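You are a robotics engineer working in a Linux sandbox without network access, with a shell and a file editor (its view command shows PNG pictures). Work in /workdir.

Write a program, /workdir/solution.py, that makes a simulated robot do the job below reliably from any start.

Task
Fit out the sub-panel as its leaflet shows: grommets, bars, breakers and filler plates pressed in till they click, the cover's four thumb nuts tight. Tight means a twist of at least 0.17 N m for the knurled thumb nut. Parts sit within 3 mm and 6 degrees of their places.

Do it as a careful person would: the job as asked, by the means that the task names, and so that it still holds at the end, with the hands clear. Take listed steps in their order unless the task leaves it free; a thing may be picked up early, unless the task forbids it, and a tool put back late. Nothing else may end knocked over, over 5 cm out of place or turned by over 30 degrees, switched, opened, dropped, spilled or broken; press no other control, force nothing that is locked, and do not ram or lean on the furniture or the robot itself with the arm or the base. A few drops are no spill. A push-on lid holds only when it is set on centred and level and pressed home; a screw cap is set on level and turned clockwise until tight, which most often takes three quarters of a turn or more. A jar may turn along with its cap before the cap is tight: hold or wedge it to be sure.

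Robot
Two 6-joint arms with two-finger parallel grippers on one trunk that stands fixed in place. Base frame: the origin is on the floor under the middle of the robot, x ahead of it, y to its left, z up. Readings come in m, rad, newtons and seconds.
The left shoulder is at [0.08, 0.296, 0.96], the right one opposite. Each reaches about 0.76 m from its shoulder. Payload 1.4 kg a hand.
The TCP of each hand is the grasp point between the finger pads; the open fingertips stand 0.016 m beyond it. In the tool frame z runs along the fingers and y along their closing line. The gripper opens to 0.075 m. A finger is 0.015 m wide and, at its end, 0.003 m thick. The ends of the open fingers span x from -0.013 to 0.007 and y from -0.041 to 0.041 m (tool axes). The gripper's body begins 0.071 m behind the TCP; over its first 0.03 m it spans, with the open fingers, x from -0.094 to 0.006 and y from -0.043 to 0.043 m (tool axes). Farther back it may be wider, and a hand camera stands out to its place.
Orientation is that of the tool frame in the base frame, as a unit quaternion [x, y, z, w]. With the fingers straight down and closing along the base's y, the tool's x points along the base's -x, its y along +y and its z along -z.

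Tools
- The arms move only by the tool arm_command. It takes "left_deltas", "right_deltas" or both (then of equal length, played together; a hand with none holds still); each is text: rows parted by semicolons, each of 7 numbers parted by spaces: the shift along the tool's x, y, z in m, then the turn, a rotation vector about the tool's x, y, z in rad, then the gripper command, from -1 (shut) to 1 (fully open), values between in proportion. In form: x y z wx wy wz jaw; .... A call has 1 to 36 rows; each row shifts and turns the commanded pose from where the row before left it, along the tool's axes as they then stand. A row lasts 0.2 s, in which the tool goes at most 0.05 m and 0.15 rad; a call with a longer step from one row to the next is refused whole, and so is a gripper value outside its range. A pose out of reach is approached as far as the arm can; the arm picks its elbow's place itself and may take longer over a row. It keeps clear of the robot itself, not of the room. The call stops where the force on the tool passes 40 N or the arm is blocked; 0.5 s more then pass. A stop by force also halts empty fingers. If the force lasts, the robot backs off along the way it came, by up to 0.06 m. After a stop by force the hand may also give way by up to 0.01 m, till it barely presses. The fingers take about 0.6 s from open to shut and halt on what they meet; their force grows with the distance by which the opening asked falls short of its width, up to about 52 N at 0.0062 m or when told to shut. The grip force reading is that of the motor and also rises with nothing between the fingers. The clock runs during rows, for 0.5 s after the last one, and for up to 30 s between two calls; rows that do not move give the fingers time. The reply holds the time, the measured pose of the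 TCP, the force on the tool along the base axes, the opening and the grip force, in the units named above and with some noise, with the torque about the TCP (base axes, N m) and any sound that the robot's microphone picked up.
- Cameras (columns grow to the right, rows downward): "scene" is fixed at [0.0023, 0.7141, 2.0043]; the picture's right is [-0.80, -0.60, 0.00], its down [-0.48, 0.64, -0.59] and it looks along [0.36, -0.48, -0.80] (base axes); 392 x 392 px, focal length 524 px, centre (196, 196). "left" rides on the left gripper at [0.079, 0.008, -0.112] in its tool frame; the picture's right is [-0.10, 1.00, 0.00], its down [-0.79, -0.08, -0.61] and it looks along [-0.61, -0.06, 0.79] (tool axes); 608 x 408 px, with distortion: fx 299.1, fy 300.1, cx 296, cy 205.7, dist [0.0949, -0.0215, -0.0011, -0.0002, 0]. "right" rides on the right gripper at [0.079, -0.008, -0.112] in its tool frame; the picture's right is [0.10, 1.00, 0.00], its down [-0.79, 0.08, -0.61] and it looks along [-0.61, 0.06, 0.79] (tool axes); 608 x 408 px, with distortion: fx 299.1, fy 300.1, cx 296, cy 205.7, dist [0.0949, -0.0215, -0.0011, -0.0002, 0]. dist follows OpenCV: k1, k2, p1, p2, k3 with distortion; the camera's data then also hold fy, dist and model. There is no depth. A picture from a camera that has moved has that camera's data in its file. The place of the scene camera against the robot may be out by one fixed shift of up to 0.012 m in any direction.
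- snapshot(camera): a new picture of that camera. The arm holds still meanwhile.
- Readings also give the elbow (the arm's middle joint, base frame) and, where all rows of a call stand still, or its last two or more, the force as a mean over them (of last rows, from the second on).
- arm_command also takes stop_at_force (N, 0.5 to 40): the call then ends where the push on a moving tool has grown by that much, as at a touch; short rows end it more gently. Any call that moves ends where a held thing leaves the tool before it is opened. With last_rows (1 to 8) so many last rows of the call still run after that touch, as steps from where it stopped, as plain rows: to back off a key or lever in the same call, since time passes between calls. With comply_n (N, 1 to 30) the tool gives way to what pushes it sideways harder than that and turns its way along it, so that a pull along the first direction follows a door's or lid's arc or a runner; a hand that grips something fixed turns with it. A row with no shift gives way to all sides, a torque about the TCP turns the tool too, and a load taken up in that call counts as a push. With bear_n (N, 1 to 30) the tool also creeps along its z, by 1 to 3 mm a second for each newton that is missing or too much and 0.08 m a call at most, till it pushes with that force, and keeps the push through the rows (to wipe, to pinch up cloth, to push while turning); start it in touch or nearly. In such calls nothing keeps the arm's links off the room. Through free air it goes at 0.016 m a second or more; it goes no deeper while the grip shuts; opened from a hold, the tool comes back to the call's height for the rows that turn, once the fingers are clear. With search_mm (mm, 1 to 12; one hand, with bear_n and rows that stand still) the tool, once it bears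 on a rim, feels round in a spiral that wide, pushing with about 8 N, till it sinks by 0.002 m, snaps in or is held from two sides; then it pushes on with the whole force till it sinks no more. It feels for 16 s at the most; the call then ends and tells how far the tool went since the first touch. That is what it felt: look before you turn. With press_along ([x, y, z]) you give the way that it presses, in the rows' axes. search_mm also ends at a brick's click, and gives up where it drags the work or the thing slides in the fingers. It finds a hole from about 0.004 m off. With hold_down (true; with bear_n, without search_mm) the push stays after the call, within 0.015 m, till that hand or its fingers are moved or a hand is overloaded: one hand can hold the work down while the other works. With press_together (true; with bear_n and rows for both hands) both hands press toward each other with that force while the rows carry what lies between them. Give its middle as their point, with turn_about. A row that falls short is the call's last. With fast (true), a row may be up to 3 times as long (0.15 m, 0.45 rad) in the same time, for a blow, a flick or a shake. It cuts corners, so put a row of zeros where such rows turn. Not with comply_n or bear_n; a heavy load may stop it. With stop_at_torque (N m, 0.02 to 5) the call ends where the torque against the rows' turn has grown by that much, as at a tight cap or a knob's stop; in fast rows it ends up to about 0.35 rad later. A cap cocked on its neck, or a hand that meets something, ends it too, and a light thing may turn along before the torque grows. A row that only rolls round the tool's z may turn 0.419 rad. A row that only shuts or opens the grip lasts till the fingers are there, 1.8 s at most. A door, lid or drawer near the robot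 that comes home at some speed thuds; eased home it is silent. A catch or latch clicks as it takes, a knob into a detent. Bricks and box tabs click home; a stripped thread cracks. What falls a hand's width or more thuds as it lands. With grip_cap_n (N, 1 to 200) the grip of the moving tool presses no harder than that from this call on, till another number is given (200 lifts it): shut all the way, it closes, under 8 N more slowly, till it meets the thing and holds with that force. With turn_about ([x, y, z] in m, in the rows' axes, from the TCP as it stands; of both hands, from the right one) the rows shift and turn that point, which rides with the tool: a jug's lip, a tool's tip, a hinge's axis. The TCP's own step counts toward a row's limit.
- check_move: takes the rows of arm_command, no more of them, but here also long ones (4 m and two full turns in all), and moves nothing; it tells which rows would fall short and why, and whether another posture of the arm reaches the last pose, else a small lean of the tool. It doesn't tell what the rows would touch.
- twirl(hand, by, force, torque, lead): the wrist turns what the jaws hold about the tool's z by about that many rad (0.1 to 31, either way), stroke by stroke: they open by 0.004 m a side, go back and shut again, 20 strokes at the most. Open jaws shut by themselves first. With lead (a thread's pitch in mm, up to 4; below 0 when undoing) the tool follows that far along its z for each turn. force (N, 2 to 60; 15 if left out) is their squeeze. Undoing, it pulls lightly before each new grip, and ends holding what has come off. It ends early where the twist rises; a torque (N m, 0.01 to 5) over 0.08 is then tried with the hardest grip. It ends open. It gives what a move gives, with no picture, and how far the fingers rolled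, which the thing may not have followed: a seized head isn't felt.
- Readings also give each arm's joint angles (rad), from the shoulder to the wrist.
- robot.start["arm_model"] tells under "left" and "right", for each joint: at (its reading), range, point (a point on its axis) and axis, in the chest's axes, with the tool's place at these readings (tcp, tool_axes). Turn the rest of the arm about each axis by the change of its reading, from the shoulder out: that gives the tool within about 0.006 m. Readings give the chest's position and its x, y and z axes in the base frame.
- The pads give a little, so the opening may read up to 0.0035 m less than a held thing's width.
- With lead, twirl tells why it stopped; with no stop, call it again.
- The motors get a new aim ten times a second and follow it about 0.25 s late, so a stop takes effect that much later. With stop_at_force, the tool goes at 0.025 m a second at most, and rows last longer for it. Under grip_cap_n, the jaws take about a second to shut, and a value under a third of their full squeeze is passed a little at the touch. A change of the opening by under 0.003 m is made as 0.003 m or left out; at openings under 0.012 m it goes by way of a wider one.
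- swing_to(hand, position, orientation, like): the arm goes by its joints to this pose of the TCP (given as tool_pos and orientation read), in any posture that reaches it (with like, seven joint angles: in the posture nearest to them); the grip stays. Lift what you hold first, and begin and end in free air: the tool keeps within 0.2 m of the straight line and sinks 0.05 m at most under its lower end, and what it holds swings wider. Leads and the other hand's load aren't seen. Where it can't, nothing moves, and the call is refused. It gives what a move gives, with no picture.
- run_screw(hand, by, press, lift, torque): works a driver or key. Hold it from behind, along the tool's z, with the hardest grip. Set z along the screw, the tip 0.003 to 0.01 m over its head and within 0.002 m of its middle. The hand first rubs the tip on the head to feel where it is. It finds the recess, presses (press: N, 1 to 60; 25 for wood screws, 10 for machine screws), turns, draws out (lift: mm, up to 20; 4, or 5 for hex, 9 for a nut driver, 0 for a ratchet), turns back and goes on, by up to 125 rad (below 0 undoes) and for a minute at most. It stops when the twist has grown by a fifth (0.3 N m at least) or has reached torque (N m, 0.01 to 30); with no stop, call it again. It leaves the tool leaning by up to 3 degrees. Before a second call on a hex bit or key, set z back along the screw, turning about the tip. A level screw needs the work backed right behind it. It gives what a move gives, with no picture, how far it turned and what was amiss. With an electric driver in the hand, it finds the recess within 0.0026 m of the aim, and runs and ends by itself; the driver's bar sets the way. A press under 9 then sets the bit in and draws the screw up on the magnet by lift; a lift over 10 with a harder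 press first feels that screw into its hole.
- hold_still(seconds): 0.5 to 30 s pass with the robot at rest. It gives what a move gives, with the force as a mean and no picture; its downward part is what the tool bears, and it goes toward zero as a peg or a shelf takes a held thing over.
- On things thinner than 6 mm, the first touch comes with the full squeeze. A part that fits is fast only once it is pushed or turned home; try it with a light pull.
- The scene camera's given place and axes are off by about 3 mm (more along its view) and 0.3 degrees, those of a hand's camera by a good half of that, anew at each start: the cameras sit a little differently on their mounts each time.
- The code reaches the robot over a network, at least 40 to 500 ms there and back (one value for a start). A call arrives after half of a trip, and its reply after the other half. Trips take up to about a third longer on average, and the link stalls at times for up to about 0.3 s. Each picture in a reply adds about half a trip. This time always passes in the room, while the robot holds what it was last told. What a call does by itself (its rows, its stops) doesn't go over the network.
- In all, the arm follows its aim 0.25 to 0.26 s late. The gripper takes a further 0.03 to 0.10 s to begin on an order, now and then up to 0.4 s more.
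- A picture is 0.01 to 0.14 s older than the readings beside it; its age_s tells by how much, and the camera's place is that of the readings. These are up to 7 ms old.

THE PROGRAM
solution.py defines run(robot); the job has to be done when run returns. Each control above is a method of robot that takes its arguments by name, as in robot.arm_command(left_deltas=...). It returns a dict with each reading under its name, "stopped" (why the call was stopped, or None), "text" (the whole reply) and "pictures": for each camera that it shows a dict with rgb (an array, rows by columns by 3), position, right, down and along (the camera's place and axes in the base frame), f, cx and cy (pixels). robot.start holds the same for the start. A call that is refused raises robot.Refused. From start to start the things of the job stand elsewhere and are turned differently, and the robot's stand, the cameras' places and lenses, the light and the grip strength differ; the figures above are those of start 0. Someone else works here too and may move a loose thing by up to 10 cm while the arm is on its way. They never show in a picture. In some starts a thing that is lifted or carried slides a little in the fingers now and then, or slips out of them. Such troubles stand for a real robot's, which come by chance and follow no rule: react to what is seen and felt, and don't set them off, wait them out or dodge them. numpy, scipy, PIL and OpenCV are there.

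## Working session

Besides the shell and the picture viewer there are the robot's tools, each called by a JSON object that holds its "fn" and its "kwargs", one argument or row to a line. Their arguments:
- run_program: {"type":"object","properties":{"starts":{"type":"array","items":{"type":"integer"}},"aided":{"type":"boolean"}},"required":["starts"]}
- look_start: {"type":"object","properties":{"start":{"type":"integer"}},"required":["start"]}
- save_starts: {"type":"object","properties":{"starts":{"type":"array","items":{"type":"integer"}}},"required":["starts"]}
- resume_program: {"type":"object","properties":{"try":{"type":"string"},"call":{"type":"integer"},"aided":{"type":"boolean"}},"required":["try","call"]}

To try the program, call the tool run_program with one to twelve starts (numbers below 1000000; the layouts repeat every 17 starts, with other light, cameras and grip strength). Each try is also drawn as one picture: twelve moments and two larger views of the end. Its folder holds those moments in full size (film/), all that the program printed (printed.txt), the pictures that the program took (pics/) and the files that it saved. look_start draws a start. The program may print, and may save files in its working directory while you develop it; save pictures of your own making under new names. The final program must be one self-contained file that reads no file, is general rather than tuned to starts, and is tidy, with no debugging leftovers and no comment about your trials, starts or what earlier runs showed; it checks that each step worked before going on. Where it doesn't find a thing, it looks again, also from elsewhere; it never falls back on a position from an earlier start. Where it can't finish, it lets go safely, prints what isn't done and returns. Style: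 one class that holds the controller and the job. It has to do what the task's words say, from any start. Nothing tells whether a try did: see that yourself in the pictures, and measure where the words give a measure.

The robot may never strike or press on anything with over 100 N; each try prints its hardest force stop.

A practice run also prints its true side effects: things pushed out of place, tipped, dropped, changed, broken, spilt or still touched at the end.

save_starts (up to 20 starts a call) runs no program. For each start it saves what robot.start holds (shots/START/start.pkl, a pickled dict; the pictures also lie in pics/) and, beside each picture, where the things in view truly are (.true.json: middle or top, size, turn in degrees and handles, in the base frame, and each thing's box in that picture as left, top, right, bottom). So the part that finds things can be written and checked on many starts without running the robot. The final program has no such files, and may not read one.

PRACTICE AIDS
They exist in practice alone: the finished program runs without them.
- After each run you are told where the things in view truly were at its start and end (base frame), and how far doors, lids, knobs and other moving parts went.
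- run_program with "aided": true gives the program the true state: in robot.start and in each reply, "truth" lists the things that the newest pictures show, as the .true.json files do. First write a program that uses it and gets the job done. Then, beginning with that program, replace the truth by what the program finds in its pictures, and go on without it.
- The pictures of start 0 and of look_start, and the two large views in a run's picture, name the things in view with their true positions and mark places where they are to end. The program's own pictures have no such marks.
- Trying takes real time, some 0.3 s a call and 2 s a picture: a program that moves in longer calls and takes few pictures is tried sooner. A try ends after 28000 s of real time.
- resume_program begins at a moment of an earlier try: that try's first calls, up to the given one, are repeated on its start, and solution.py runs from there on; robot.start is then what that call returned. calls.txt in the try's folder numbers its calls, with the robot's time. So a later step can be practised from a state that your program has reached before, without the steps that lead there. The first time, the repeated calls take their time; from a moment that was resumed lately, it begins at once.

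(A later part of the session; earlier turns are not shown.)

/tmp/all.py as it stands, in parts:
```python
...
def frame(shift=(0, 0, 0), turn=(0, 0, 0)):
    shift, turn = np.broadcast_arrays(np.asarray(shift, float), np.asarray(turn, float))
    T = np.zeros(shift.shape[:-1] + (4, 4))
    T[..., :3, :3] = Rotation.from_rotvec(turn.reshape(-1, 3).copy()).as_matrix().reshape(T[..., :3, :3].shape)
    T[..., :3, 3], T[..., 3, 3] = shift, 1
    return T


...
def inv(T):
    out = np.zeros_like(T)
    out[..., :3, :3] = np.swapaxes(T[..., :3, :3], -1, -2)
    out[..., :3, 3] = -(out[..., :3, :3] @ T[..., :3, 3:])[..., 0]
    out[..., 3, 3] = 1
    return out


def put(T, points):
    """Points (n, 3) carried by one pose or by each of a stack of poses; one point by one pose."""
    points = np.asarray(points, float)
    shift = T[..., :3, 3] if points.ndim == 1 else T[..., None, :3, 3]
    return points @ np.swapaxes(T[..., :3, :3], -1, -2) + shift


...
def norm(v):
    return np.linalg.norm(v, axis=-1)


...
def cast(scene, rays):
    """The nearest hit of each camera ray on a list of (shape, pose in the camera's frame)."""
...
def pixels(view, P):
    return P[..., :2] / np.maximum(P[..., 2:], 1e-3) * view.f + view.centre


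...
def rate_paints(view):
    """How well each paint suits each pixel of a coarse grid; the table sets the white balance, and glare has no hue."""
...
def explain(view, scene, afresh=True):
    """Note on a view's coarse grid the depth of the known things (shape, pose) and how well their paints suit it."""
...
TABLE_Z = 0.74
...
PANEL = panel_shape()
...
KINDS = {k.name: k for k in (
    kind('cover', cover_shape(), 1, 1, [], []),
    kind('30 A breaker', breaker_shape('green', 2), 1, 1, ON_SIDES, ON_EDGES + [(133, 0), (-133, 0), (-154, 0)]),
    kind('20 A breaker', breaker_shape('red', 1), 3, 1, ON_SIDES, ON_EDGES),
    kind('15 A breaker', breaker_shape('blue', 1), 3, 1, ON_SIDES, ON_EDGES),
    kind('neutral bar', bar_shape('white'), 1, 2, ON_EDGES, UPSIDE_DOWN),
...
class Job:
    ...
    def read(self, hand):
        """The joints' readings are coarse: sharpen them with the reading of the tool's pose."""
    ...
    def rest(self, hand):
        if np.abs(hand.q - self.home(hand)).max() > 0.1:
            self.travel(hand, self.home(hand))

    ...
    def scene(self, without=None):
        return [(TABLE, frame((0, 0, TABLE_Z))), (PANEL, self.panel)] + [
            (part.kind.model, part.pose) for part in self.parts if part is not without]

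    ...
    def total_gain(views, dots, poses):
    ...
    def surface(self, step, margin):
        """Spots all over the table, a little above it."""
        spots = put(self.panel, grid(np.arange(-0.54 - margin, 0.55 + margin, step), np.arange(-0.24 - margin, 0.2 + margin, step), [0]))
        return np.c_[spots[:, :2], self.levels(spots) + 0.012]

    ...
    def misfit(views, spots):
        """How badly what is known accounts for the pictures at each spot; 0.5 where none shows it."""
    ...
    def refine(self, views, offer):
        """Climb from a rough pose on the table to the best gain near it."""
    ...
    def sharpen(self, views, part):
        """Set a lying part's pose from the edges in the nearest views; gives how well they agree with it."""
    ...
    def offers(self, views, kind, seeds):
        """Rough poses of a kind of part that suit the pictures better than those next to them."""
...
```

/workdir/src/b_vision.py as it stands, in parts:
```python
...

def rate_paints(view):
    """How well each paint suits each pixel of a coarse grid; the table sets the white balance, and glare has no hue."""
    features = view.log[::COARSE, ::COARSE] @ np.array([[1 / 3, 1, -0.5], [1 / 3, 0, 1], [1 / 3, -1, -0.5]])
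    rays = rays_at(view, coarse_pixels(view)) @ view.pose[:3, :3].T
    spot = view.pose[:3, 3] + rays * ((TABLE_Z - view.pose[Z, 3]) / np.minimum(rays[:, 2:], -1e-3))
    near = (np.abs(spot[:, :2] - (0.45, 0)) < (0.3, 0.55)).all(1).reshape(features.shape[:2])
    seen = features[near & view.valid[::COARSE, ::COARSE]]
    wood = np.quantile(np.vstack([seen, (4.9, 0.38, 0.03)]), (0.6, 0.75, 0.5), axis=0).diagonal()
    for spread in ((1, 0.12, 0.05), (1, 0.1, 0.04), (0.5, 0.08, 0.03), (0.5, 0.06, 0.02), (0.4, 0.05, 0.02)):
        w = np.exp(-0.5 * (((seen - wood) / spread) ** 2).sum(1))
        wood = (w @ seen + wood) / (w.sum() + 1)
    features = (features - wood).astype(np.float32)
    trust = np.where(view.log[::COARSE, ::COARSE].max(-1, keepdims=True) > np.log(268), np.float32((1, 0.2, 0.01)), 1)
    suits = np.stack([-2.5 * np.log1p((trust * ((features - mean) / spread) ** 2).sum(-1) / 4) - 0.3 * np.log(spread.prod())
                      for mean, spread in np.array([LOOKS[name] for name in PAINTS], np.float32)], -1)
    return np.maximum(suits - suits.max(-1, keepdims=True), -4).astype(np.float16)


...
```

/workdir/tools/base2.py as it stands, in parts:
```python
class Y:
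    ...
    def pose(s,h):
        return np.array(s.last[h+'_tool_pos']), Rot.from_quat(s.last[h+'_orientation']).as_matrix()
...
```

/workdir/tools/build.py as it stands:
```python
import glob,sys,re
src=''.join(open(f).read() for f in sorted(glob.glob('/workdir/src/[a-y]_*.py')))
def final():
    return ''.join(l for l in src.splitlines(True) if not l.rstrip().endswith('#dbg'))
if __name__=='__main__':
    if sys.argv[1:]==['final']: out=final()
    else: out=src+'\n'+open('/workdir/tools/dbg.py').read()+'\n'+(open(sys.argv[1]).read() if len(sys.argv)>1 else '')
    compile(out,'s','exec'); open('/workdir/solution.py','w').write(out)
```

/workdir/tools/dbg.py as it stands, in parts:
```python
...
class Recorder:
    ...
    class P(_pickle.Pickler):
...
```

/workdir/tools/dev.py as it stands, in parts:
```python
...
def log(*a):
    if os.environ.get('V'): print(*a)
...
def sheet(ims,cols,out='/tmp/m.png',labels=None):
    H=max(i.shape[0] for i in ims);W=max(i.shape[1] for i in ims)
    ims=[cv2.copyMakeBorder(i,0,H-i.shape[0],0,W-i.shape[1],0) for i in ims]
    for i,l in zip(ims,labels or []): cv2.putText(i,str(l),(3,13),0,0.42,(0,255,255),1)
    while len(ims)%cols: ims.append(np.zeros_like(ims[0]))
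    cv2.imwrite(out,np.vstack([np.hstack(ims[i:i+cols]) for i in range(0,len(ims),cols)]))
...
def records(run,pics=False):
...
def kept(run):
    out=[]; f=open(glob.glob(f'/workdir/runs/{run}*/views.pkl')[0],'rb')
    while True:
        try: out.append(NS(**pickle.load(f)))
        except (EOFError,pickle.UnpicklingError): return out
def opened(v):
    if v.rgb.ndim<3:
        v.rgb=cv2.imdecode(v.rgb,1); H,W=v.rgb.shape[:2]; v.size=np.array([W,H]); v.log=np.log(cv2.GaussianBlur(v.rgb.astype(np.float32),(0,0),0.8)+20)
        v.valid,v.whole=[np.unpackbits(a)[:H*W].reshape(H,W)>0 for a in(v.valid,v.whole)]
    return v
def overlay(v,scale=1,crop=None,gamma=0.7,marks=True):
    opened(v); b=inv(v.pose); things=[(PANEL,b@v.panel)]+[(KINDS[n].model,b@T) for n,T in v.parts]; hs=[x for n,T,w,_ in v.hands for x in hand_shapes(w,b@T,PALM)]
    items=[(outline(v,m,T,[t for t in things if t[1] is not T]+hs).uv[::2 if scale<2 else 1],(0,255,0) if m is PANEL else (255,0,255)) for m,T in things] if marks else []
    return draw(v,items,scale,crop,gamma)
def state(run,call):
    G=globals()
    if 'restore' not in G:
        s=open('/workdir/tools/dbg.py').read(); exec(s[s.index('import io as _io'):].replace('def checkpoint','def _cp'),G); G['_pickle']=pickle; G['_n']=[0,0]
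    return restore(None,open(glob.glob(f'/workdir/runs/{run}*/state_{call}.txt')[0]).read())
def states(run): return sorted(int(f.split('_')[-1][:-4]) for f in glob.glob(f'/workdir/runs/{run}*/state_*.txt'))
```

```bash
cd /workdir; tools/rs 041; sed -n 1185,1235p runs/041_start42/log.txt | cut -c1-190; tools/r <<'EOF'
R=records('041_start42')
for i in range(1030,1039):
    n,k,r=R[i]; print(i,n,{a:(b if len(str(b))<60 else str(len(b.split(';')))+' rows') for a,b in k.items()},r.get('left_tool_pos'),r.get('left_force'),r.get('left_width'),r.get('stopped'))
print(R[1036][2]['text'][:900])
EOF
```

```text
041_start34 2:False/7 8:True/2 [1857 4150] mem 463 cpu 453.073061953
041_start37 0:True/2 4:True/2 5:False/7 6:True/2 7:True/2 8:False/7 10:True/3 11:False/7 [1226 3690] mem 431 cpu 849.805567815
041_start40 1:False/7 2:True/7 3:False/7 4:False/7 [946 2601] mem 511 cpu 947.307570817
041_start42 4:False/7 6:True/2 8:False/7 9:True/2 10:True/2 11:False/7 [1076 2868] mem 455 cpu 618.436233246
041_start43 2:True/3 11:True/2 15:True/4 [1771 4147] mem 309 cpu 229.776163022
041_start45 1:True/2 2:True/2 3:True/2 4:True/2 7:True/2 8:False/7 9:True/2 12:True/2 14:True/2 16:False/7 17:True/2 18:False/7 [2155 5176] mem 364 cpu 492.368909894
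041_start47 8:True/3 [1461 3354] mem 287 cpu 141.125606031
041_start48 3:True/2 4:True/3 16:False/7 18:False/7 [1663 4448] mem 334 cpu 501.13559888
[1009 2619]    travel right way 0 room 6 ends [16. 16.]
[1011 2623]    view 253 search
[1011 2623]    travel right way 0 room 6 ends [16. 16.]
[1012 2628]    travel left way 0 room 6 ends [16. 16.]
[1014 2633]    panel 0.67 267 [ 0.3 -0.6 -0.1  0.8 -4.2 -3. ] [ 0.3 -0.5 -0.1  0.8 -4.1 -3. ]
[1014 2633]    view 254 search
[1014 2633]    travel left way 0 room 6 ends [16. 16.]
[1016 2638]    panel 0.65 562 [-0.8  0.6 -0.2  0.8  2.5  1.6] [-0.8  0.6 -0.2  0.7  2.4  1.5]
[1016 2638]    view 255 search
[1016 2638] found cover [ 0.429 -0.411  0.751] 0.49 181178
[1016 2638] found 15 A breaker [0.309 0.093 0.752] 0.53 21914
[1016 2638] found filler plate [0.36  0.336 0.75 ] 0.55 6258
[1016 2638] found thumb nut [ 0.322 -0.094  0.748] 0.57 4029
[1016 2638] found thumb nut [0.338 0.02  0.748] 0.56 456
[1016 2638] pick 15 A breaker left depth 2 value 0.07 then hand over ease 1.00 [0.309 0.093 0.752]
[1016 2638]    travel left way 0 room 2 ends [16. 16.]
[1018 2671]    panel 0.63 319 [ 0.9  0.2 -0.5 -4.4 -0.6  1.7] [ 0.8  0.1 -0.5 -4.3 -0.6  1.6]
[1018 2671]    view 256 inspect
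[1018 2671]    recheck 15 A breaker 0.66 199/866 [-0.7 -1.4 -2.9] [ 0. -0.  2.]
[1018 2671]    recheck thumb nut 0.65 67/304 [ 0.9 -0.7  0. ] [-0. -0. -0.]
[1018 2671]    identify 15 A breaker [-377. -447.    0. -179.]
[1018 2671]    travel left way 0 room 4 ends [16. 15.]
[1020 2674]    settle 0.5/-2 [-0.5  0.  -1.7]
[1021 2676]    settle 0.7/1 [ 0.1 -0.7  1.3]
[1022 2678]    closed 63.2 of 65.0 51.0
[1024 2679]    view 257 held
[1024 2679]    held 0.63 198 [-2.2  0.4  0.4  0.7 -1.4 14. ]
[1024 2679] stand left depth 2 value 0.04
[1024 2679]    travel left way 1 room 2 ends [10. 16.]
[1034 2709]    settle 4.7/11 5.0/10 2.8/9 3.8/9 4.0/9 3.2/9 2.9/9 3.7/9 [ 3.  -0.4  9. ]
[1036 2712]    reply: stopped in row 1 (left hand): the force on the tool passed its limit a  
[1036 2712] SETBACK slot 8 stopped in row 1 (left hand): the force on the tool passed its limit at 115 N (the readings are from after the stop); the commanded pose is now the measured one
[1037 2713]    regain [ 4.  1. 16. 20. -5.  7.] None
[1038 2714]    regain [  1.   3. -10.   4.  -1.   3.] None
[1038 2714] pick 15 A breaker left depth 1 value 0.13 then hand over ease 1.00 [0.281 0.309 0.763]
[1039 2717]    travel left way 0 room 2 ends [ 7. 16.]
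[1041 2719]    view 258 inspect
[1041 2719]    recheck 15 A breaker 0.07 226/866 [ 3.7 -2.2 -0. ] [-0. -0. 46.]
[1041 2719] FORGET 15 A breaker [0.281 0.309 0.763]
[1041 2719]    recheck filler plate 0.04 199/526 [-3.1 -0.4 -0.3] [-0. -0.  5.]
[1041 2719] FORGET filler plate [0.36  0.336 0.75 ]
[1041 2719] SEARCH 2 [0.28073819 0.30912221 0.76322468] ['20 A breaker', '15 A breaker', 'ground bar', 'filler plate', 'thumb nut']
[1041 2719]    travel left way 7 room 4 ends [16. 16.]
[1043 2725]    view 259 search
[1043 2725]    travel left way 0 room 6 ends [16. 16.]
[1045 2729]    view 260 search
[1045 2729] SETBACK slot 8 no 15 A breaker within reach
[1045 2729] SEARCH 12 None ['cover', '20 A breaker', '15 A breaker', 'ground bar', 'filler plate', 'thumb nut']
[1045 2729]    travel left way 0 room 6 ends [16. 16.]
[1046 2757]    travel right way 22 room 3 ends [16. 16.]
[1048 2762]    view 261 search
1030 arm_command {'left_deltas': '5 rows'} [0.3007, 0.3229, 0.778] [-0.4, -1.5, 28.4] 0.0632 None
1031 arm_command {'left_deltas': '6 rows'} [0.2998, 0.3226, 0.7776] [-0.3, -0.9, 29.2] 0.0632 None
1032 arm_command {'left_deltas': '5 rows'} [0.2996, 0.3229, 0.7774] [-0.6, -0.1, 30.3] 0.0632 None
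1033 arm_command {'left_deltas': '5 rows'} [0.3005, 0.3236, 0.7779] [-0.2, -1.2, 28.2] 0.0632 None
1034 arm_command {'left_deltas': '5 rows'} [0.3, 0.3224, 0.7775] [0.3, 0.3, 29.9] 0.0632 None
1035 arm_command {'left_deltas': '9 rows'} [0.2978, 0.3219, 0.774] [-0.5, 0.5, 38.2] 0.0632 None
1036 arm_command {'left_deltas': '1 rows'} [0.2907, 0.3216, 0.7567] [-1.3, 1.5, 1.4] 0.0751 stopped in row 1 (left hand): the force on the tool passed its limit at 115 N (the readings are from after the stop); the commanded pose is now the measured oneTraceback (most recent call last):
  File "/workdir/tools/_tmp12975.py", line 4, in <module>
    n,k,r=R[i]; print(i,n,{a:(b if len(str(b))<60 else str(len(b.split(';')))+' rows') for a,b in k.items()},r.get('left_tool_pos'),r.get('left_force'),r.get('left_width'),r.get('stopped'))
                                                               ^^^^^^^
AttributeError: 'list' object has no attribute 'split'
```

```bash
cd /workdir; tools/r <<'EOF'
for run in ['038_start29','038_start32','038_start35','038_start39','041_start43','041_start47','041_start34','041_start48','041_start40','041_start37','041_start45']:
    R=records(run); F=[]
    for i,(n,k,r) in enumerate(R):
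        if n=='arm_command':
            h='left' if 'left_deltas' in k else 'right'; F.append((i,norm(np.array(r[h+'_force']))))
    F=np.array(F); print(run,np.quantile(F[:,1],(0.5,0.9,0.99)).round(1),[(int(i),round(f)) for i,f in F if f>13][:28])
EOF
tools/sg 041_start34 2
```

```text
038_start29 [2.5 5.3 8.1] []
038_start32 [2.6 5.  8. ] []
038_start35 [ 3.4  6.3 10.1] [(849, 13)]
038_start39 [3.  5.9 9.4] []
041_start43 [2.9 5.8 9.7] []
041_start47 [2.6 5.3 8.8] []
041_start34 [ 3.6  6.9 11. ] [(944, 14), (953, 13), (965, 13)]
041_start48 [2.1 4.  6.5] []
041_start40 [ 2.1  5.2 16.8] [(732, 13), (733, 16), (847, 16), (848, 21), (849, 18), (850, 18), (851, 17), (852, 16), (853, 17), (854, 17), (855, 16), (856, 21), (869, 14), (870, 14), (871, 16), (872, 13), (874, 17), (875, 15), (876, 16), (877, 16), (878, 15), (879, 17), (880, 17), (881, 17), (882, 14)]
041_start37 [2.2 4.1 6.4] []
041_start45 [2.6 5.6 8.8] []
122 SETBACK hole 3 no grommet within reach | SEARCH 8
142 SETBACK hole 3 no grommet within reach | SEARCH 12 | found nut (.424 -.024) 0.70 3419 | found nut (.406 .025) 0.71 2676 | found nut (.417 -.185) 0.71 2342 | found nut (.515 .398) 0.71 2081
173 SETBACK hole 3 no grommet within reach | SEARCH 12 | found nut (.405 .026) 0.68 4744 | found nut (.515 .397) 0.75 4216 | found nut (.423 -.023) 0.69 2485
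204 SETBACK hole 3 no grommet within reach | SEARCH 12 | found cover (.522 -.45) 0.62 125216 | found 30 A (.527 .289) 0.48 32604 | found 20 A (.611 .144) 0.46 27368 | found 20 A (.662 .398) 0.68 19541 | found 15 A (.633 .221) 0.66 15937 | found 15 A (.492 .113) 0.49 14055 | found 15 A (.727 .213) 0.59 11808 | found 20 A (.533 .208) 0.46 6830 | found filler plate (.438 .433) 0.60 16440 | found filler plate (.39 .089) 
235 SETBACK hole 3 no grommet within reach | SEARCH 12 | found cover (.521 -.451) 0.59 274441 | found 20 A (.611 .143) 0.53 30202 | found 30 A (.528 .288) 0.53 27366 | found 20 A (.535 .204) 0.51 25558 | found 20 A (.663 .397) 0.66 18092 | found 15 A (.635 .22) 0.62 17612 | found 15 A (.492 .113) 0.56 14159 | found 15 A (.727 .212) 0.51 12915 | found neutral bar (.441 .188) 0.74 23501 | found filler plate (.438 .431)
267 PUSH grommet left v0.12 (.712 .031) (.001 .038) stick | pushed [-0.3 1.3 0.6] | pushed [-0.6 -1.3 0.2] | pushed [-0. -1.7 -0.3] | pushed [0. -1. -0.1] | FORGET grommet (.712 .065) v91 | SEARCH 3 | found grommet (.711 .063) 0.79 971
307 PUSH grommet left v0.45 (.711 .063) (.022 .051) stick | FORGET grommet (.711 .064) v98 | SEARCH 3
354 SETBACK hole 3 no grommet within reach | SEARCH 12 | found cover (.521 -.451) 0.52 218422 | found 30 A (.527 .289) 0.56 36287 | found 20 A (.663 .397) 0.67 27576 | found 15 A (.635 .221) 0.51 23742 | found 20 A (.612 .143) 0.41 13663 | found 15 A (.729 .213) 0.61 11012 | found 15 A (.491 .112) 0.58 5857 | found ground bar (.359 -.009) 0.68 15417 | found filler plate (.438 .433) 0.56 8415 | found neutral bar (.441
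386 SETBACK hole 3 no grommet within reach
386 pick neutral bar left d1 v0.36 >hand over ease 0.83 (.441 .19)
```

```bash
cd /workdir; tools/seg 041_start34 262 345 | grep -v "view\|panel\|travel.*room [0-9]" | cut -c1-170 | head -70; tools/r <<'EOF'
V=kept('041_start34'); g=np.array([0.712,0.031,0.755])
out=[]
for i,v in enumerate(V[:100]):
    opened(v); b=inv(v.pose); P=put(b,g); uv=pixels(v,P)
    if P[2]>0 and (uv>0).all() and (uv<v.size).all():
        hit=cast([(PANEL,b@v.panel)],(P/P[2])[None])
        if hit.depth[0]>P[2]-0.01: out.append((i,v.tag,v.call,round(norm(P),2),bool(v.valid[int(uv[1]),int(uv[0])])))
print(out)
EOF
```

```text
267 found cover [0.521 -0.451 0.751] 0.59 274441
267 found 20 A breaker [0.611 0.143 0.752] 0.53 30202
267 found 30 A breaker [0.528 0.288 0.778] 0.53 27366
267 found 20 A breaker [0.535 0.204 0.778] 0.51 25558
267 found 20 A breaker [0.663 0.397 0.752] 0.66 18092
267 found 15 A breaker [0.635 0.22 0.752] 0.62 17612
267 found 15 A breaker [0.492 0.113 0.778] 0.56 14159
267 found 15 A breaker [0.727 0.212 0.752] 0.51 12915
267 found neutral bar [0.441 0.188 0.748] 0.74 23501
267 found filler plate [0.438 0.431 0.75] 0.61 9365
267 found filler plate [0.39 0.09 0.75] 0.56 8610
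267 found ground bar [0.437 0.32 0.751] 0.69 20967
267 found thumb nut [0.515 0.397 0.748] 0.73 2865
267 found thumb nut [0.417 -0.184 0.748] 0.69 2757
267 found grommet [0.712 0.031 0.751] 0.76 1783
267 PUSH grommet left value 0.12 [0.712 0.031 0.751] [0.001 0.038 0.] stick
269 recheck grommet 0.82 76/464 [0.3 1.3 0.] [-0. -0. -0.]
272 recheck 30 A breaker 0.58 399/1374 [-0.3 0.5 -2.9] [1. 1. 1.]
272 recheck filler plate 0.86 62/526 [-0.3 0.8 -0.] [0. 0. -8.]
272 recheck ground bar 0.93 150/836 [-0.4 0.7 -0.] [0. 0. -1.]
272 identify ground bar [-840. 0.]
275 settle 1.5/1 1.2/0 [-0. 1.2 0.5]
276 settle 1.1/1 [0.3 1.1 1.1]
277 closed 9.9 of 11.0 51.8
279 held 0.90 105 [-0. 0. -0.4 1.9 1.1 -3.8]
284 settle 1.3/-2 1.6/-2 1.5/-5 1.3/-0 [1.2 0.6 -0.1]
289 settle 1.7/-1 1.6/-2 2.0/2 1.9/7 [0. 0.8 2.4]
290 pushed [-0.3 1.3 0.6]
291 pushed [-0.6 -1.3 0.2]
292 pushed [-0. -1.7 -0.3]
293 pushed [0. -1. -0.1]
296 settle 1.0/0 [0.7 -0.7 0.2]
300 recheck ground bar 0.86 115/836 [0.1 0.6 0.1] [0. -0. 1.]
300 FORGET grommet [0.712 0.065 0.751]
300 SEARCH 3 [0.71247882 0.0646747 0.75059593] ['grommet', 'thumb nut']
307 found grommet [0.711 0.063 0.751] 0.79 971
307 PUSH grommet left value 0.45 [0.711 0.063 0.751] [0.022 0.051 0.] stick
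310 recheck grommet 0.84 79/464 [-0.1 0.2 0.1] [-0. -0. 0.]
312 recheck ground bar 0.88 128/836 [1.6 1. -0.1] [-0. -0. 4.]
312 identify ground bar [-867. 0.]
314 settle 1.1/-1 [-1.1 -0.1 -1.]
315 settle 1.0/1 [-1. -0.4 1.]
316 closed 9.9 of 11.0 51.7
318 held 0.90 94 [0. -0. -0.4 1.8 1. -2.7]
328 settle 3.6/-3 1.9/0 2.0/3 2.7/3 1.7/-2 2.0/-3 2.0/-3 1.8/-1 [2.3 1.1 3.4]
329 regain [-1. -17. 4. -7. 1. 1.] None
334 settle 3.5/-8 1.0/-2 0.7/2 1.9/6 0.4/2 [-0.4 0.2 1.6]
339 settle 4.6/-2 3.0/-4 2.1/-2 2.2/2 [2.7 1. 4.2]
344 settle 2.6/1 1.7/2 0.2/0 [-0.2 0.2 0.3]
[(12, 'search', 32, np.float64(0.3), True), (14, 'search', 38, np.float64(0.56), True), (15, 'search', 40, np.float64(0.25), True), (16, 'search', 42, np.float64(0.64), False), (17, 'search', 44, np.float64(0.43), True), (23, 'search', 60, np.float64(0.78), True), (36, 'search', 135, np.float64(0.61), False), (38, 'search', 140, np.float64(0.45), True), (39, 'search', 142, np.float64(0.42), True), (45, 'search', 157, np.float64(0.47), True), (46, 'search', 160, np.float64(0.47), True), (48, 'search', 165, np.float64(0.62), True), (50, 'search', 170, np.float64(0.46), False), (51, 'search', 173, np.float64(0.38), True), (52, 'search', 175, np.float64(0.62), True), (57, 'search', 188, np.float64(0.49), True), (58, 'search', 191, np.float64(0.43), True), (62, 'search', 201, np.float64(0.51), True), (64, 'search', 207, np.float64(0.71), True), (65, 'search', 209, np.float64(0.69), True), (69, 'search', 219, np.float64(0.66), False), (73, 'search', 229, np.float64(0.5), False), (75, 'search', 235, np.float64(0.35), True), (78, 'search', 243, np.float64(0.6), False), (81, 'search', 250, np.float64(0.44), True), (84, 'search', 258, np.float64(0.47), True), (86, 'search', 264, np.float64(0.46), True), (88, 'inspect', 269, np.float64(0.27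), True), (92, 'search', 302, np.float64(0.31), True), (94, 'search', 307, np.float64(0.27), True), (95, 'inspect', 310, np.float64(0.29), True), (99, 'search', 350, np.float64(0.28), True)]
```

```bash
cd /workdir; tools/r <<'EOF'
V=kept('041_start34'); ims=[]; L=[]
for i in (12,15,17,38,51,75,86,99,100,101):
    g=np.array([0.712,0.031 if i<90 else 0.07,0.755])
    v=opened(V[i]); uv=pixels(v,put(inv(v.pose),g)); uv=uv.clip(45,v.size-45)
    ims.append(overlay(v,3,(uv[0]-45,uv[1]-45,uv[0]+45,uv[1]+45),1,marks=False)); L.append(i)
sheet(ims,5,labels=L)
EOF
grep -n "found\|SEARCH" runs/041_start34/log.txt | head -30 | cut -c1-140
```

```text
11:[24 44] SEARCH 6 None ['cover', '30 A breaker', '20 A breaker', '15 A breaker', 'neutral bar', 'ground bar', 'filler plate', 'grommet', '
31:[40 101] found cover [ 0.52  -0.45   0.751] 0.57 296727
32:[40 101] found 30 A breaker [0.526 0.288 0.778] 0.62 35389
33:[40 101] found 20 A breaker [0.61  0.143 0.752] 0.49 29748
34:[40 101] found 15 A breaker [0.632 0.22  0.752] 0.50 26419
35:[40 101] found 20 A breaker [0.533 0.204 0.778] 0.64 23784
36:[40 101] found 15 A breaker [0.491 0.112 0.778] 0.56 18796
37:[40 101] found 20 A breaker [0.661 0.395 0.752] 0.67 18120
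38:[40 101] found 15 A breaker [0.724 0.212 0.752] 0.57 10566
39:[40 101] found filler plate [0.389 0.089 0.75 ] 0.67 16460
40:[40 101] found neutral bar [0.439 0.188 0.748] 0.71 12206
41:[40 101] found ground bar [0.435 0.32  0.751] 0.81 14012
42:[40 101] found filler plate [0.437 0.429 0.75 ] 0.65 6188
43:[40 101] found thumb nut [0.404 0.026 0.748] 0.69 4668
44:[40 101] found grommet [0.365 0.21  0.751] 0.86 4296
45:[40 101] found grommet [ 0.373 -0.124  0.751] 0.75 3643
46:[40 101] found thumb nut [ 0.422 -0.023  0.748] 0.69 3595
47:[40 101] found thumb nut [0.513 0.396 0.748] 0.64 3145
48:[40 101] found thumb nut [ 0.416 -0.184  0.748] 0.70 2543
49:[40 101] SEARCH 4 None ['grommet']
61:[50 147] SEARCH 4 None ['grommet']
139:[122 299] SEARCH 8 None ['grommet']
166:[142 355] SEARCH 12 None ['grommet', 'thumb nut']
206:[173 457] found thumb nut [ 0.424 -0.024  0.748] 0.70 3419
207:[173 457] found thumb nut [0.406 0.025 0.748] 0.71 2676
208:[173 457] found thumb nut [ 0.417 -0.185  0.748] 0.71 2342
209:[173 457] found thumb nut [0.515 0.398 0.748] 0.71 2081
211:[173 457] SEARCH 12 None ['grommet', 'thumb nut']
251:[204 570] found thumb nut [0.405 0.026 0.748] 0.68 4744
252:[204 570] found thumb nut [0.515 0.397 0.748] 0.75 4216
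```

View /tmp/m.png

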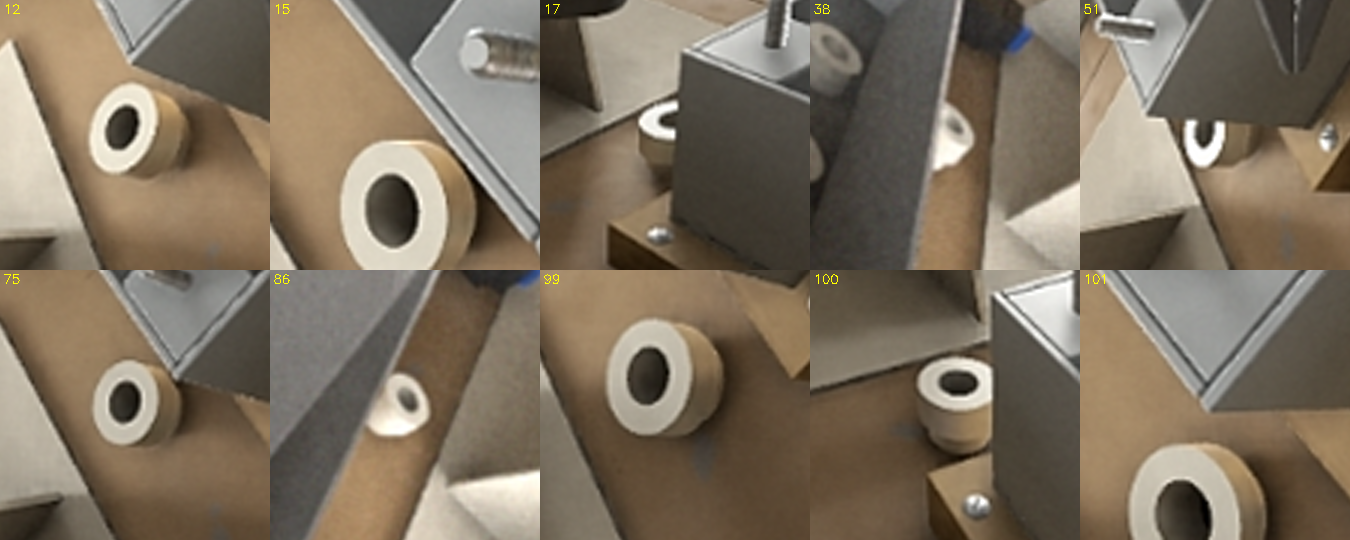

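```bash
cd /workdir; sed -n '/def state(run,call)/,$p' tools/dev.py; tools/r <<'EOF'
V=kept('041_start34'); J=state('041_start34',states('041_start34')[0])
views=[opened(v) for v in V[:16]]
for v in views:
    v.suits=rate_paints(v); explain(v,J.scene())
spots=J.surface(0.007,0.04); m=J.misfit(views,spots); g=np.array([0.712,0.031])
near=norm(spots[:,:2]-g)<0.016; print('misfit',m[near].round(1), (m>1).sum())
seeds=spots[m>1,:2]; k=KINDS['grommet']
O=J.offers(views,k,seeds); O.sort(key=lambda o:-o.merit); print(len(O))
for i,o in enumerate(O):
    if i<6 or norm(o.pose[:2,3]-g)<0.02: print(i,o.pose[:2,3].round(3),round(o.merit))
T=frame((*g,TABLE_Z))[None]
print([round(J.total_gain([v],k.rests[0].dots,T)[0]) for v in views])
EOF
```

```text
def state(run,call):
    G=globals()
    if 'restore' not in G:
        s=open('/workdir/tools/dbg.py').read(); exec(s[s.index('import io as _io'):].replace('def checkpoint','def _cp'),G); G['_pickle']=pickle; G['_n']=[0,0]
    return restore(None,open(glob.glob(f'/workdir/runs/{run}*/state_{call}.txt')[0]).read())
def states(run): return sorted(int(f.split('_')[-1][:-4]) for f in glob.glob(f'/workdir/runs/{run}*/state_*.txt'))
misfit [0.  0.  0.3 0.1 0.2 2.8 3.1 2.9 0.  2.9 0.8 2.3 0.2 2.8 0.2 2.1] 2654
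66
0 [ 0.371 -0.609] 3281
1 [ 0.756 -0.014] 3044
2 [0.756 0.014] 2603
3 [ 0.77  -0.028] 2588
4 [0.721 0.028] 2562
5 [ 0.371 -0.63 ] 2382
[0, 0, -7, 0, 0, 0, 0, 0, 0, 0, 0, 0, 455, 0, 139, -368]
```

```bash
cd /workdir; tools/r <<'EOF'
V=kept('041_start34'); J=state('041_start34',states('041_start34')[0])
views=[opened(v) for v in V[:16]]
for v in views:
    v.suits=rate_paints(v); explain(v,J.scene())
spots=J.surface(0.007,0.04); m=J.misfit(views,spots); g=np.array([0.712,0.031])
seeds=spots[m>1,:2]; k=KINDS['grommet']
O=J.offers(views,k,seeds); O.sort(key=lambda o:-o.merit)
for o in O[:12]:
    a=o.merit; J.refine(views,o); b=o.merit; p=o.pose[:2,3].round(3); s=J.sharpen(views,o); print(round(a),round(b),p,o.pose[:2,3].round(3),round(s,2),np.round(getattr(o,'scores',[]),2),round(J.total_gain(views,o.rest.dots,o.pose[None])[0]))
ims=[]
for i in (12,15):
    v=V[i]; v.parts=v.parts+[('grommet',frame((*g,TABLE_Z)))]; uv=pixels(v,put(inv(v.pose),[*g,0.75])); print(uv, (v.panel-J.panel)[:3,3].round(4)); ims.append(overlay(v,1,None,1))
sheet(ims,2)
EOF
sed -n 12,30p runs/041_start34/log.txt | grep panel
```

```text
3281 2732 [ 0.367 -0.612] [ 0.375 -0.622] 0.04 [0.02 0.06] 2082
3044 2685 [ 0.758 -0.016] [ 0.757 -0.025] 0.08 [0.04 0.1  0.01] 2335
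2603 2500 [0.758 0.003] [0.761 0.013] 0.14 [0.09 0.13 0.18 0.19] 2061
2588 2650 [ 0.76  -0.017] [ 0.756 -0.025] 0.07 [0.03 0.1  0.02] 2246
2562 876 [0.715 0.031] [0.711 0.031] 0.83 [0.89 0.74 0.23] -398
2382 2597 [ 0.363 -0.623] [ 0.372 -0.623] 0.05 [0.01 0.07] 2177
2299 2702 [ 0.759 -0.006] [0.758 0.003] 0.08 [0.09 0.06 0.01 0.11] 2424
1978 2373 [ 0.774 -0.019] [ 0.771 -0.027] 0.07 [0.   0.06 0.14 0.03] 2208
1853 -91 [ 0.378 -0.661] [ 0.376 -0.649] 0.17 [0.17] -74
1651 2313 [ 0.378 -0.605] [ 0.387 -0.596] 0.05 [0.05 0.01 0.02] 1070
1600 1498 [ 0.605 -0.487] [ 0.614 -0.492] 0.16 [0.14 0.14 0.09 0.21] 831
1490 1923 [ 0.787 -0.017] [ 0.793 -0.011] 0.13 [0.08 0.22 0.03 0.1 ] 1439
[346.55880152 140.97563165] [ 0.0001 -0.0003  0.    ]
[270.13919239  18.51332122] [ 0.0001 -0.0001  0.    ]
[26 56]    panel 0.60 1222 [-1.9  1.4  3.2  7.9  1.2 -0.5] [-0.9  0.1  0.7  4.2  1.4 -1. ]
[35 87]    panel 0.55 954 [ 0.4 -1.3  1.3  2.4 -3.7 -0.9] [ 0.7 -1.   1.   1.6 -3.6 -0.8]
[40 101]    panel 0.69 785 [-1.2  0.6  0.6  4.8  3.8  2.9] [-0.3  0.2  0.1  3.   1.9  1.5]
```

View /tmp/m.png

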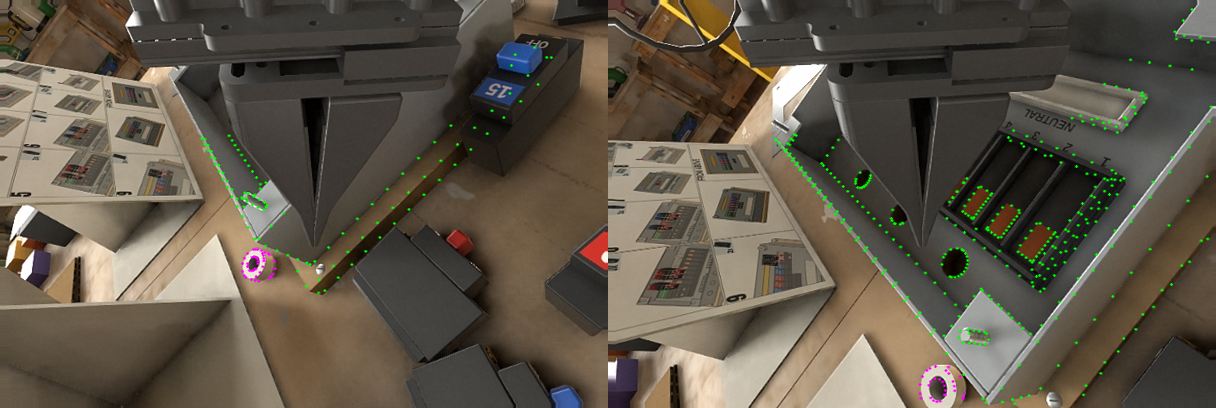

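```bash
cd /workdir; tools/r <<'EOF'
import dev
src=open('/workdir/src/b_vision.py').read(); s=src[src.index('def rate_paints'):src.index('    features = (features - wood)')]+'    return wood\n'
exec(s.replace('rate_paints','woodof'),vars(dev))
for run in ('041_start34','041_start40','041_start48'):
    V=kept(run)
    for h in('left','right'):
        W=np.array([dev.woodof(opened(v)) for v in V[:60] if v.hand==h]); print(run,h,len(W),np.median(W,0).round(2)); print('  ',(W[:,0]*100).round().astype(int)); print('  ',(W[:,1]*100).round().astype(int))
V=kept('041_start34'); 
for i in (12,15,75,99):
    v=opened(V[i]); uv=pixels(v,put(inv(v.pose),[0.712+0.01,0.031 if i<90 else 0.07,0.761])).astype(int); f=v.log[uv[1],uv[0]]@np.array([[1 / 3, 1, -0.5], [1 / 3, 0, 1], [1 / 3, -1, -0.5]]); print(i,v.rgb[uv[1],uv[0]],(f-dev.woodof(v)).round(2),dev.woodof(v).round(2))
EOF
```

```text
041_start34 left 27 [4.93 0.4  0.03]
   [496 502 482 479 504 458 463 494 452 503 464 471 497 493 502 496 488 493 489 496 468 491 505 501 478 476 501]
   [38 41 43 39 40  5 39 42 31 40 41 44 39 41 36 42 44 42 41 36 36 41 35 38 42 38 39]
041_start34 right 33 [4.89 0.44 0.03]
   [510 505 482 488 506 517 504 516 469 479 503 502 511 399 396 484 511 400 396 482 490 486 474 499 489 500 487 507 485 489 467 507 485]
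   [41 45 49 42 41 48 44 45 52 50 39 42 40  7 10 39 39 11 14 51 48 38  3 38 51 45 46 48 48 43 53 46 50]
041_start40 left 25 [4.97 0.29 0.03]
   [510 486 476 490 503 449 518 505 499 512 485 497 462 518 521 424 406 517 515 510 498 493 484 470 474]
   [33 32 26 18 32  5 31 36 36 32 32 36  6 31 30  1  4 19 28 28 28 28 34 23 29]
041_start40 right 35 [4.87 0.31 0.03]
   [499 470 480 472 485 514 515 448 484 491 490 482 485 490 488 464 489 486 483 486 434 497 479 495 492 477 487 485 491 489 494 488 486 493 496]
   [31  7  8  6 31 33 33 33 34 32 34 35 33 31 35 35 25 28 22 26 -6 25 29 25 30 27 30 35 33 30 33 35 30 33 30]
041_start48 left 35 [4.85 0.34 0.04]
   [499 489 484 462 490 503 484 488 489 431 423 484 479 434 432 479 495 446 492 483 486 497 494 495 466 497 491 449 500 492 480 472 489 482 485]
   [35 35 35 28 35 36 35 31 32  1  2 33 34  3  4 34 37 -1 32 35 33 33 36 37 10 34 33  7 34 33 38 39 38 37 37]
041_start48 right 25 [4.92 0.3  0.04]
   [497 493 493 491 488 498 526 500 499 488 488 495 495 484 481 422 430 493 491 507 487 500 477 492 462]
   [34 11 12 13 32 33 -3 30 16 39 32 28 35 38 37  0 -1 34 38 -4 37 29 31 30 -6]
12 [238 232 214] [ 0.88 -0.29 -0.  ] [4.63 0.39 0.03]
15 [223 215 198] [ 0.92 -0.2  -0.  ] [4.52 0.31 0.02]
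75 [198 192 176] [ 0.78 -0.27 -0.01] [4.57 0.38 0.03]
99 [166 155 140] [ 0.53 -0.2  -0.01] [4.53 0.37 0.03]
```

```bash
cd /workdir; grep -n "found" runs/041_start40/log.txt | head -20 | cut -c1-100; tools/sg 041_start40 0,1,2 | cut -c1-330
```

```text
30:[41 106] found 30 A breaker [0.416 0.354 0.765] 0.50 52248
31:[41 106] found 20 A breaker [0.535 0.449 0.752] 0.57 26879
32:[41 106] found 15 A breaker [0.536 0.346 0.752] 0.61 19080
33:[41 106] found 15 A breaker [0.254 0.019 0.752] 0.41 16740
34:[41 106] found 20 A breaker [0.295 0.195 0.752] 0.47 12123
35:[41 106] found 20 A breaker [0.516 0.2   0.778] 0.57 6773
36:[41 106] found 15 A breaker [0.49  0.263 0.778] 0.54 6047
37:[41 106] found ground bar [0.429 0.474 0.748] 0.60 20863
38:[41 106] found grommet [0.215 0.081 0.751] 0.70 2756
39:[41 106] found grommet [0.327 0.496 0.751] 0.70 2392
40:[41 106] found thumb nut [0.267 0.104 0.748] 0.56 1003
41:[41 106] found grommet [ 0.28  -0.181  0.751] 0.53 694
42:[41 106] found thumb nut [ 0.202 -0.053  0.748] 0.42 522
43:[41 106] found thumb nut [ 0.299 -0.032  0.748] 0.55 164
57:[52 171] found neutral bar [0.331 0.348 0.748] 0.53 20069
58:[52 171] found filler plate [0.244 0.316 0.75 ] 0.58 17702
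59:[52 171] found filler plate [0.404 0.249 0.75 ] 0.63 10970
124:[132 342] found cover [ 0.36  -0.382  0.751] 0.40 48512
125:[132 342] found grommet [ 0.287 -0.154  0.751] 0.43 2841
126:[132 342] found thumb nut [ 0.207 -0.16   0.748] 0.47 2836
64 pick grommet left d0 v0.79 >seat ease 0.92 (.327 .496) | seat left d0 v0.87 | dn -0.6 0.0 1.6 | click14
116 pick grommet right d0 v0.79 >seat ease 0.92 (.28 -.181)
116 pick grommet right d0 v0.79 >seat ease 0.92 (.28 -.181) | closed 0.0/27.0 | FORGET grommet (.277 -.181) v28
126 SETBACK hole 2 the fingers missed the part | SEARCH 3 | found cover (.36 -.382) 0.40 48512 | found grommet (.287 -.154) 0.43 2841 | found nut (.207 -.16) 0.47 2836
132 pick grommet left d0 v0.57 >seat ease 0.82 (.287 -.154) | FORGET grommet (.287 -.154) v32 | SEARCH 2
140 pick grommet right d0 v0.46 >seat ease 0.64 (.215 .081) | FORGET grommet (.215 .081) v35 | FORGET nut (.267 .104) v35 | SEARCH 2 | found grommet (.209 .049) 0.39 1308 | found nut (.284 -.058) 0.58 589
146 pick grommet right d2 v0.13 >stand ease 0.35 (.209 .049) | FORGET 15 A (.254 .019) v38 | SEARCH 2
153 pick grommet left d1 v0.31 >stand ease 0.90 (.207 .06)
155 pick grommet right d0 v0.44 >seat ease 0.73 (.213 .079) | FORGET grommet (.213 .079) v42 | SEARCH 2 | found grommet (.519 .132) 0.39 348
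163 pick grommet left d2 v0.09 >hand over ease 0.87 (.519 .132) | FORGET grommet (.519 .132) v45 | SEARCH 2 | found 15 A (.256 .021) 0.38 6095 | found grommet (.217 .08) 0.84 1537
169 pick grommet right d0 v0.45 >seat ease 0.64 (.217 .08) | closed 0.0/27.0 | FORGET grommet (.217 .08) v48
183 SETBACK hole 2 the fingers missed the part | SEARCH 3 | found grommet (.281 -.165) 0.46 750 | found grommet (.209 .054) 0.41 700
189 pick grommet right d0 v0.60 >seat ease 0.90 (.281 -.165) | closed 0.0/27.0 | FORGET grommet (.275 -.154) v52
199 SETBACK hole 2 the fingers missed the part | SEARCH 3 | found grommet (.282 -.151) 0.36 998
206 pick grommet right d0 v0.62 >seat ease 0.90 (.282 -.151) | closed 0.0/27.0 | FORGET grommet (.274 -.148) v56
214 SETBACK hole 2 the fingers missed the part | SEARCH 3
220 pick grommet left d2 v0.09 >stand ease 0.24 (.209 .054) | FORGET grommet (.209 .054) v60 | SEARCH 2 | found grommet (.215 .076) 0.73 2734 | found grommet (.264 -.131) 0.43 753
228 pick grommet right d0 v0.58 >seat ease 0.87 (.264 -.131) | FORGET nut (.284 -.058) v63 | SEARCH 2
235 pick grommet right d0 v0.35 >seat ease 0.88 (.274 -.135) | closed 0.0/27.0 | FORGET grommet (.275 -.136) v66
247 SETBACK hole 2 the fingers missed the part | SEARCH 3 | found grommet (.283 -.116) 0.54 1557 | found nut (.286 -.055) 0.51 1054
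253 pick grommet left d0 v0.71 >seat ease 0.88 (.283 -.116) | FORGET grommet (.283 -.116) v70 | SEARCH 2
260 pick grommet right d0 v0.35 >seat ease 0.48 (.215 .076) | closed 0.0/27.0 | FORGET grommet (.215 .076) v73
276 SETBACK hole 2 the fingers missed the part | SEARCH 3 | found grommet (.278 -.123) 0.46 704 | found grommet (.211 .055) 0.59 268
283 pick grommet right d0 v0.56 >seat ease 0.92 (.278 -.123) | closed 0.0/27.0 | FORGET grommet (.275 -.12) v77
296 SETBACK hole 2 the fingers missed the part | SEARCH 3
305 pick grommet left d1 v0.14 >stand ease 0.35 (.211 .055)
316 stand left d1 v0.40
323 pick grommet right d0 v0.79 >seat ease 0.92 (.24 .129) | FORGET 20 A (.295 .195) v84 | FORGET grommet (.24 .129) v84 | SEARCH 2 | found grommet (.278 -.113) 0.59 1310 | found grommet (.44 -.329) 0.36 26
330 pick grommet right d0 v0.79 >seat ease 0.92 (.278 -.113) | closed 0.0/27.0 | FORGET grommet (.276 -.118) v87
338 SETBACK hole 3 the fingers missed the part | SEARCH 3 | found grommet (.24 .102) 0.57 1241
344 pick grommet right d0 v0.78 >seat ease 0.92 (.44 -.329) | FORGET cover (.36 -.382) v91 | FORGET grommet (.44 -.329) v91 | SEARCH 2 | found cover (.348 -.365) 0.38 73895
350 pick grommet right d0 v0.70 >seat ease 0.92 (.24 .102) | closed 0.0/27.0 | FORGET grommet (.24 .102) v94
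360 SETBACK hole 3 the fingers missed the part | SEARCH 3 | found grommet (.248 .134) 0.78 2077
367 pick grommet right d0 v0.53 >seat ease 0.92 (.248 .134) | FORGET grommet (.248 .134) v98 | SEARCH 2 | found 20 A (.472 .232) 0.38 156 | found grommet (.281 -.117) 0.48 854
375 pick grommet right d0 v0.68 >seat ease 0.90 (.281 -.117) | closed 0.0/27.0 | FORGET grommet (.275 -.113) v101
385 SETBACK hole 3 the fingers missed the part | SEARCH 3
391 SETBACK hole 3 no grommet within reach | SEARCH 12 | found cover (.352 -.362) 0.37 53824 | found 30 A (.416 .355) 0.54 44784 | found 20 A (.534 .45) 0.51 21609 | found 15 A (.534 .346) 0.58 21423 | found 20 A (.515 .2) 0.56 14252 | found 15 A (.49 .263) 0.55 9212 | found neutral bar (.332 .349) 0.57 16602 | found filler plat
419 SETBACK hole 3 no grommet within reach | SEARCH 12 | found 30 A (.416 .354) 0.51 40131 | found 20 A (.295 .195) 0.42 15902 | found 15 A (.534 .346) 0.44 14018 | found neutral bar (.332 .347) 0.57 20590
450 SETBACK hole 3 no grommet within reach | SEARCH 12 | found 15 A (.536 .346) 0.53 49309 | found 30 A (.417 .355) 0.45 35467 | found 20 A (.295 .196) 0.49 23843 | found 20 A (.536 .449) 0.50 14458 | found 15 A (.491 .263) 0.52 17000 | found neutral bar (.332 .348) 0.56 25298 | found filler plate (.244 .316) 0.59 16186 | found 
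479 pick grommet right d0 v0.57 >seat ease 0.87 (.247 .134) | FORGET 20 A (.295 .196) v141 | FORGET grommet (.247 .134) v141 | SEARCH 2 | found 15 A (.166 -.051) 0.36 9582 | found grommet (.238 .089) 0.37 797 | found nut (.196 -.065) 0.50 747
486 pick grommet right d2 v0.00 >hand over ease 0.56 (.238 .089) | FORGET grommet (.238 .089) v144 | SEARCH 2 | found 20 A (.295 .195) 0.41 3628 | found grommet (.268 -.102) 0.56 1486 | found nut (.274 -.05) 0.56 998 | found nut (.252 .082) 0.47 616
494 pick grommet right d0 v0.70 >seat ease 0.90 (.268 -.102) | FORGET nut (.274 -.05) v147 | SEARCH 2 | found nut (.316 -.206) 0.37 1096
501 pick grommet left d0 v0.61 >seat ease 0.87 (.271 -.111) | FORGET grommet (.271 -.111) v150 | SEARCH 2 | found cover (.385 -.356) 0.43 22755 | found 20 A (.544 .224) 0.38 913 | found grommet (.247 .131) 0.71 3029 | found nut (.215 -.047) 0.62 1913 | found grommet (.324 .153) 0.38 58
509 pick grommet right d0 v0.63 >seat ease 0.87 (.247 .131) | FORGET nut (.252 .082) v153 | FORGET grommet (.324 .153) v153 | SEARCH 2
515 pick grommet left d0 v0.59 >seat ease 0.87 (.247 .131) | seat left d0 v0.77 | dn -1.4 -0.2 0.5 | click14
560 ASIDE 15 A right v0.31 extra 2 (.166 -.051)
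```

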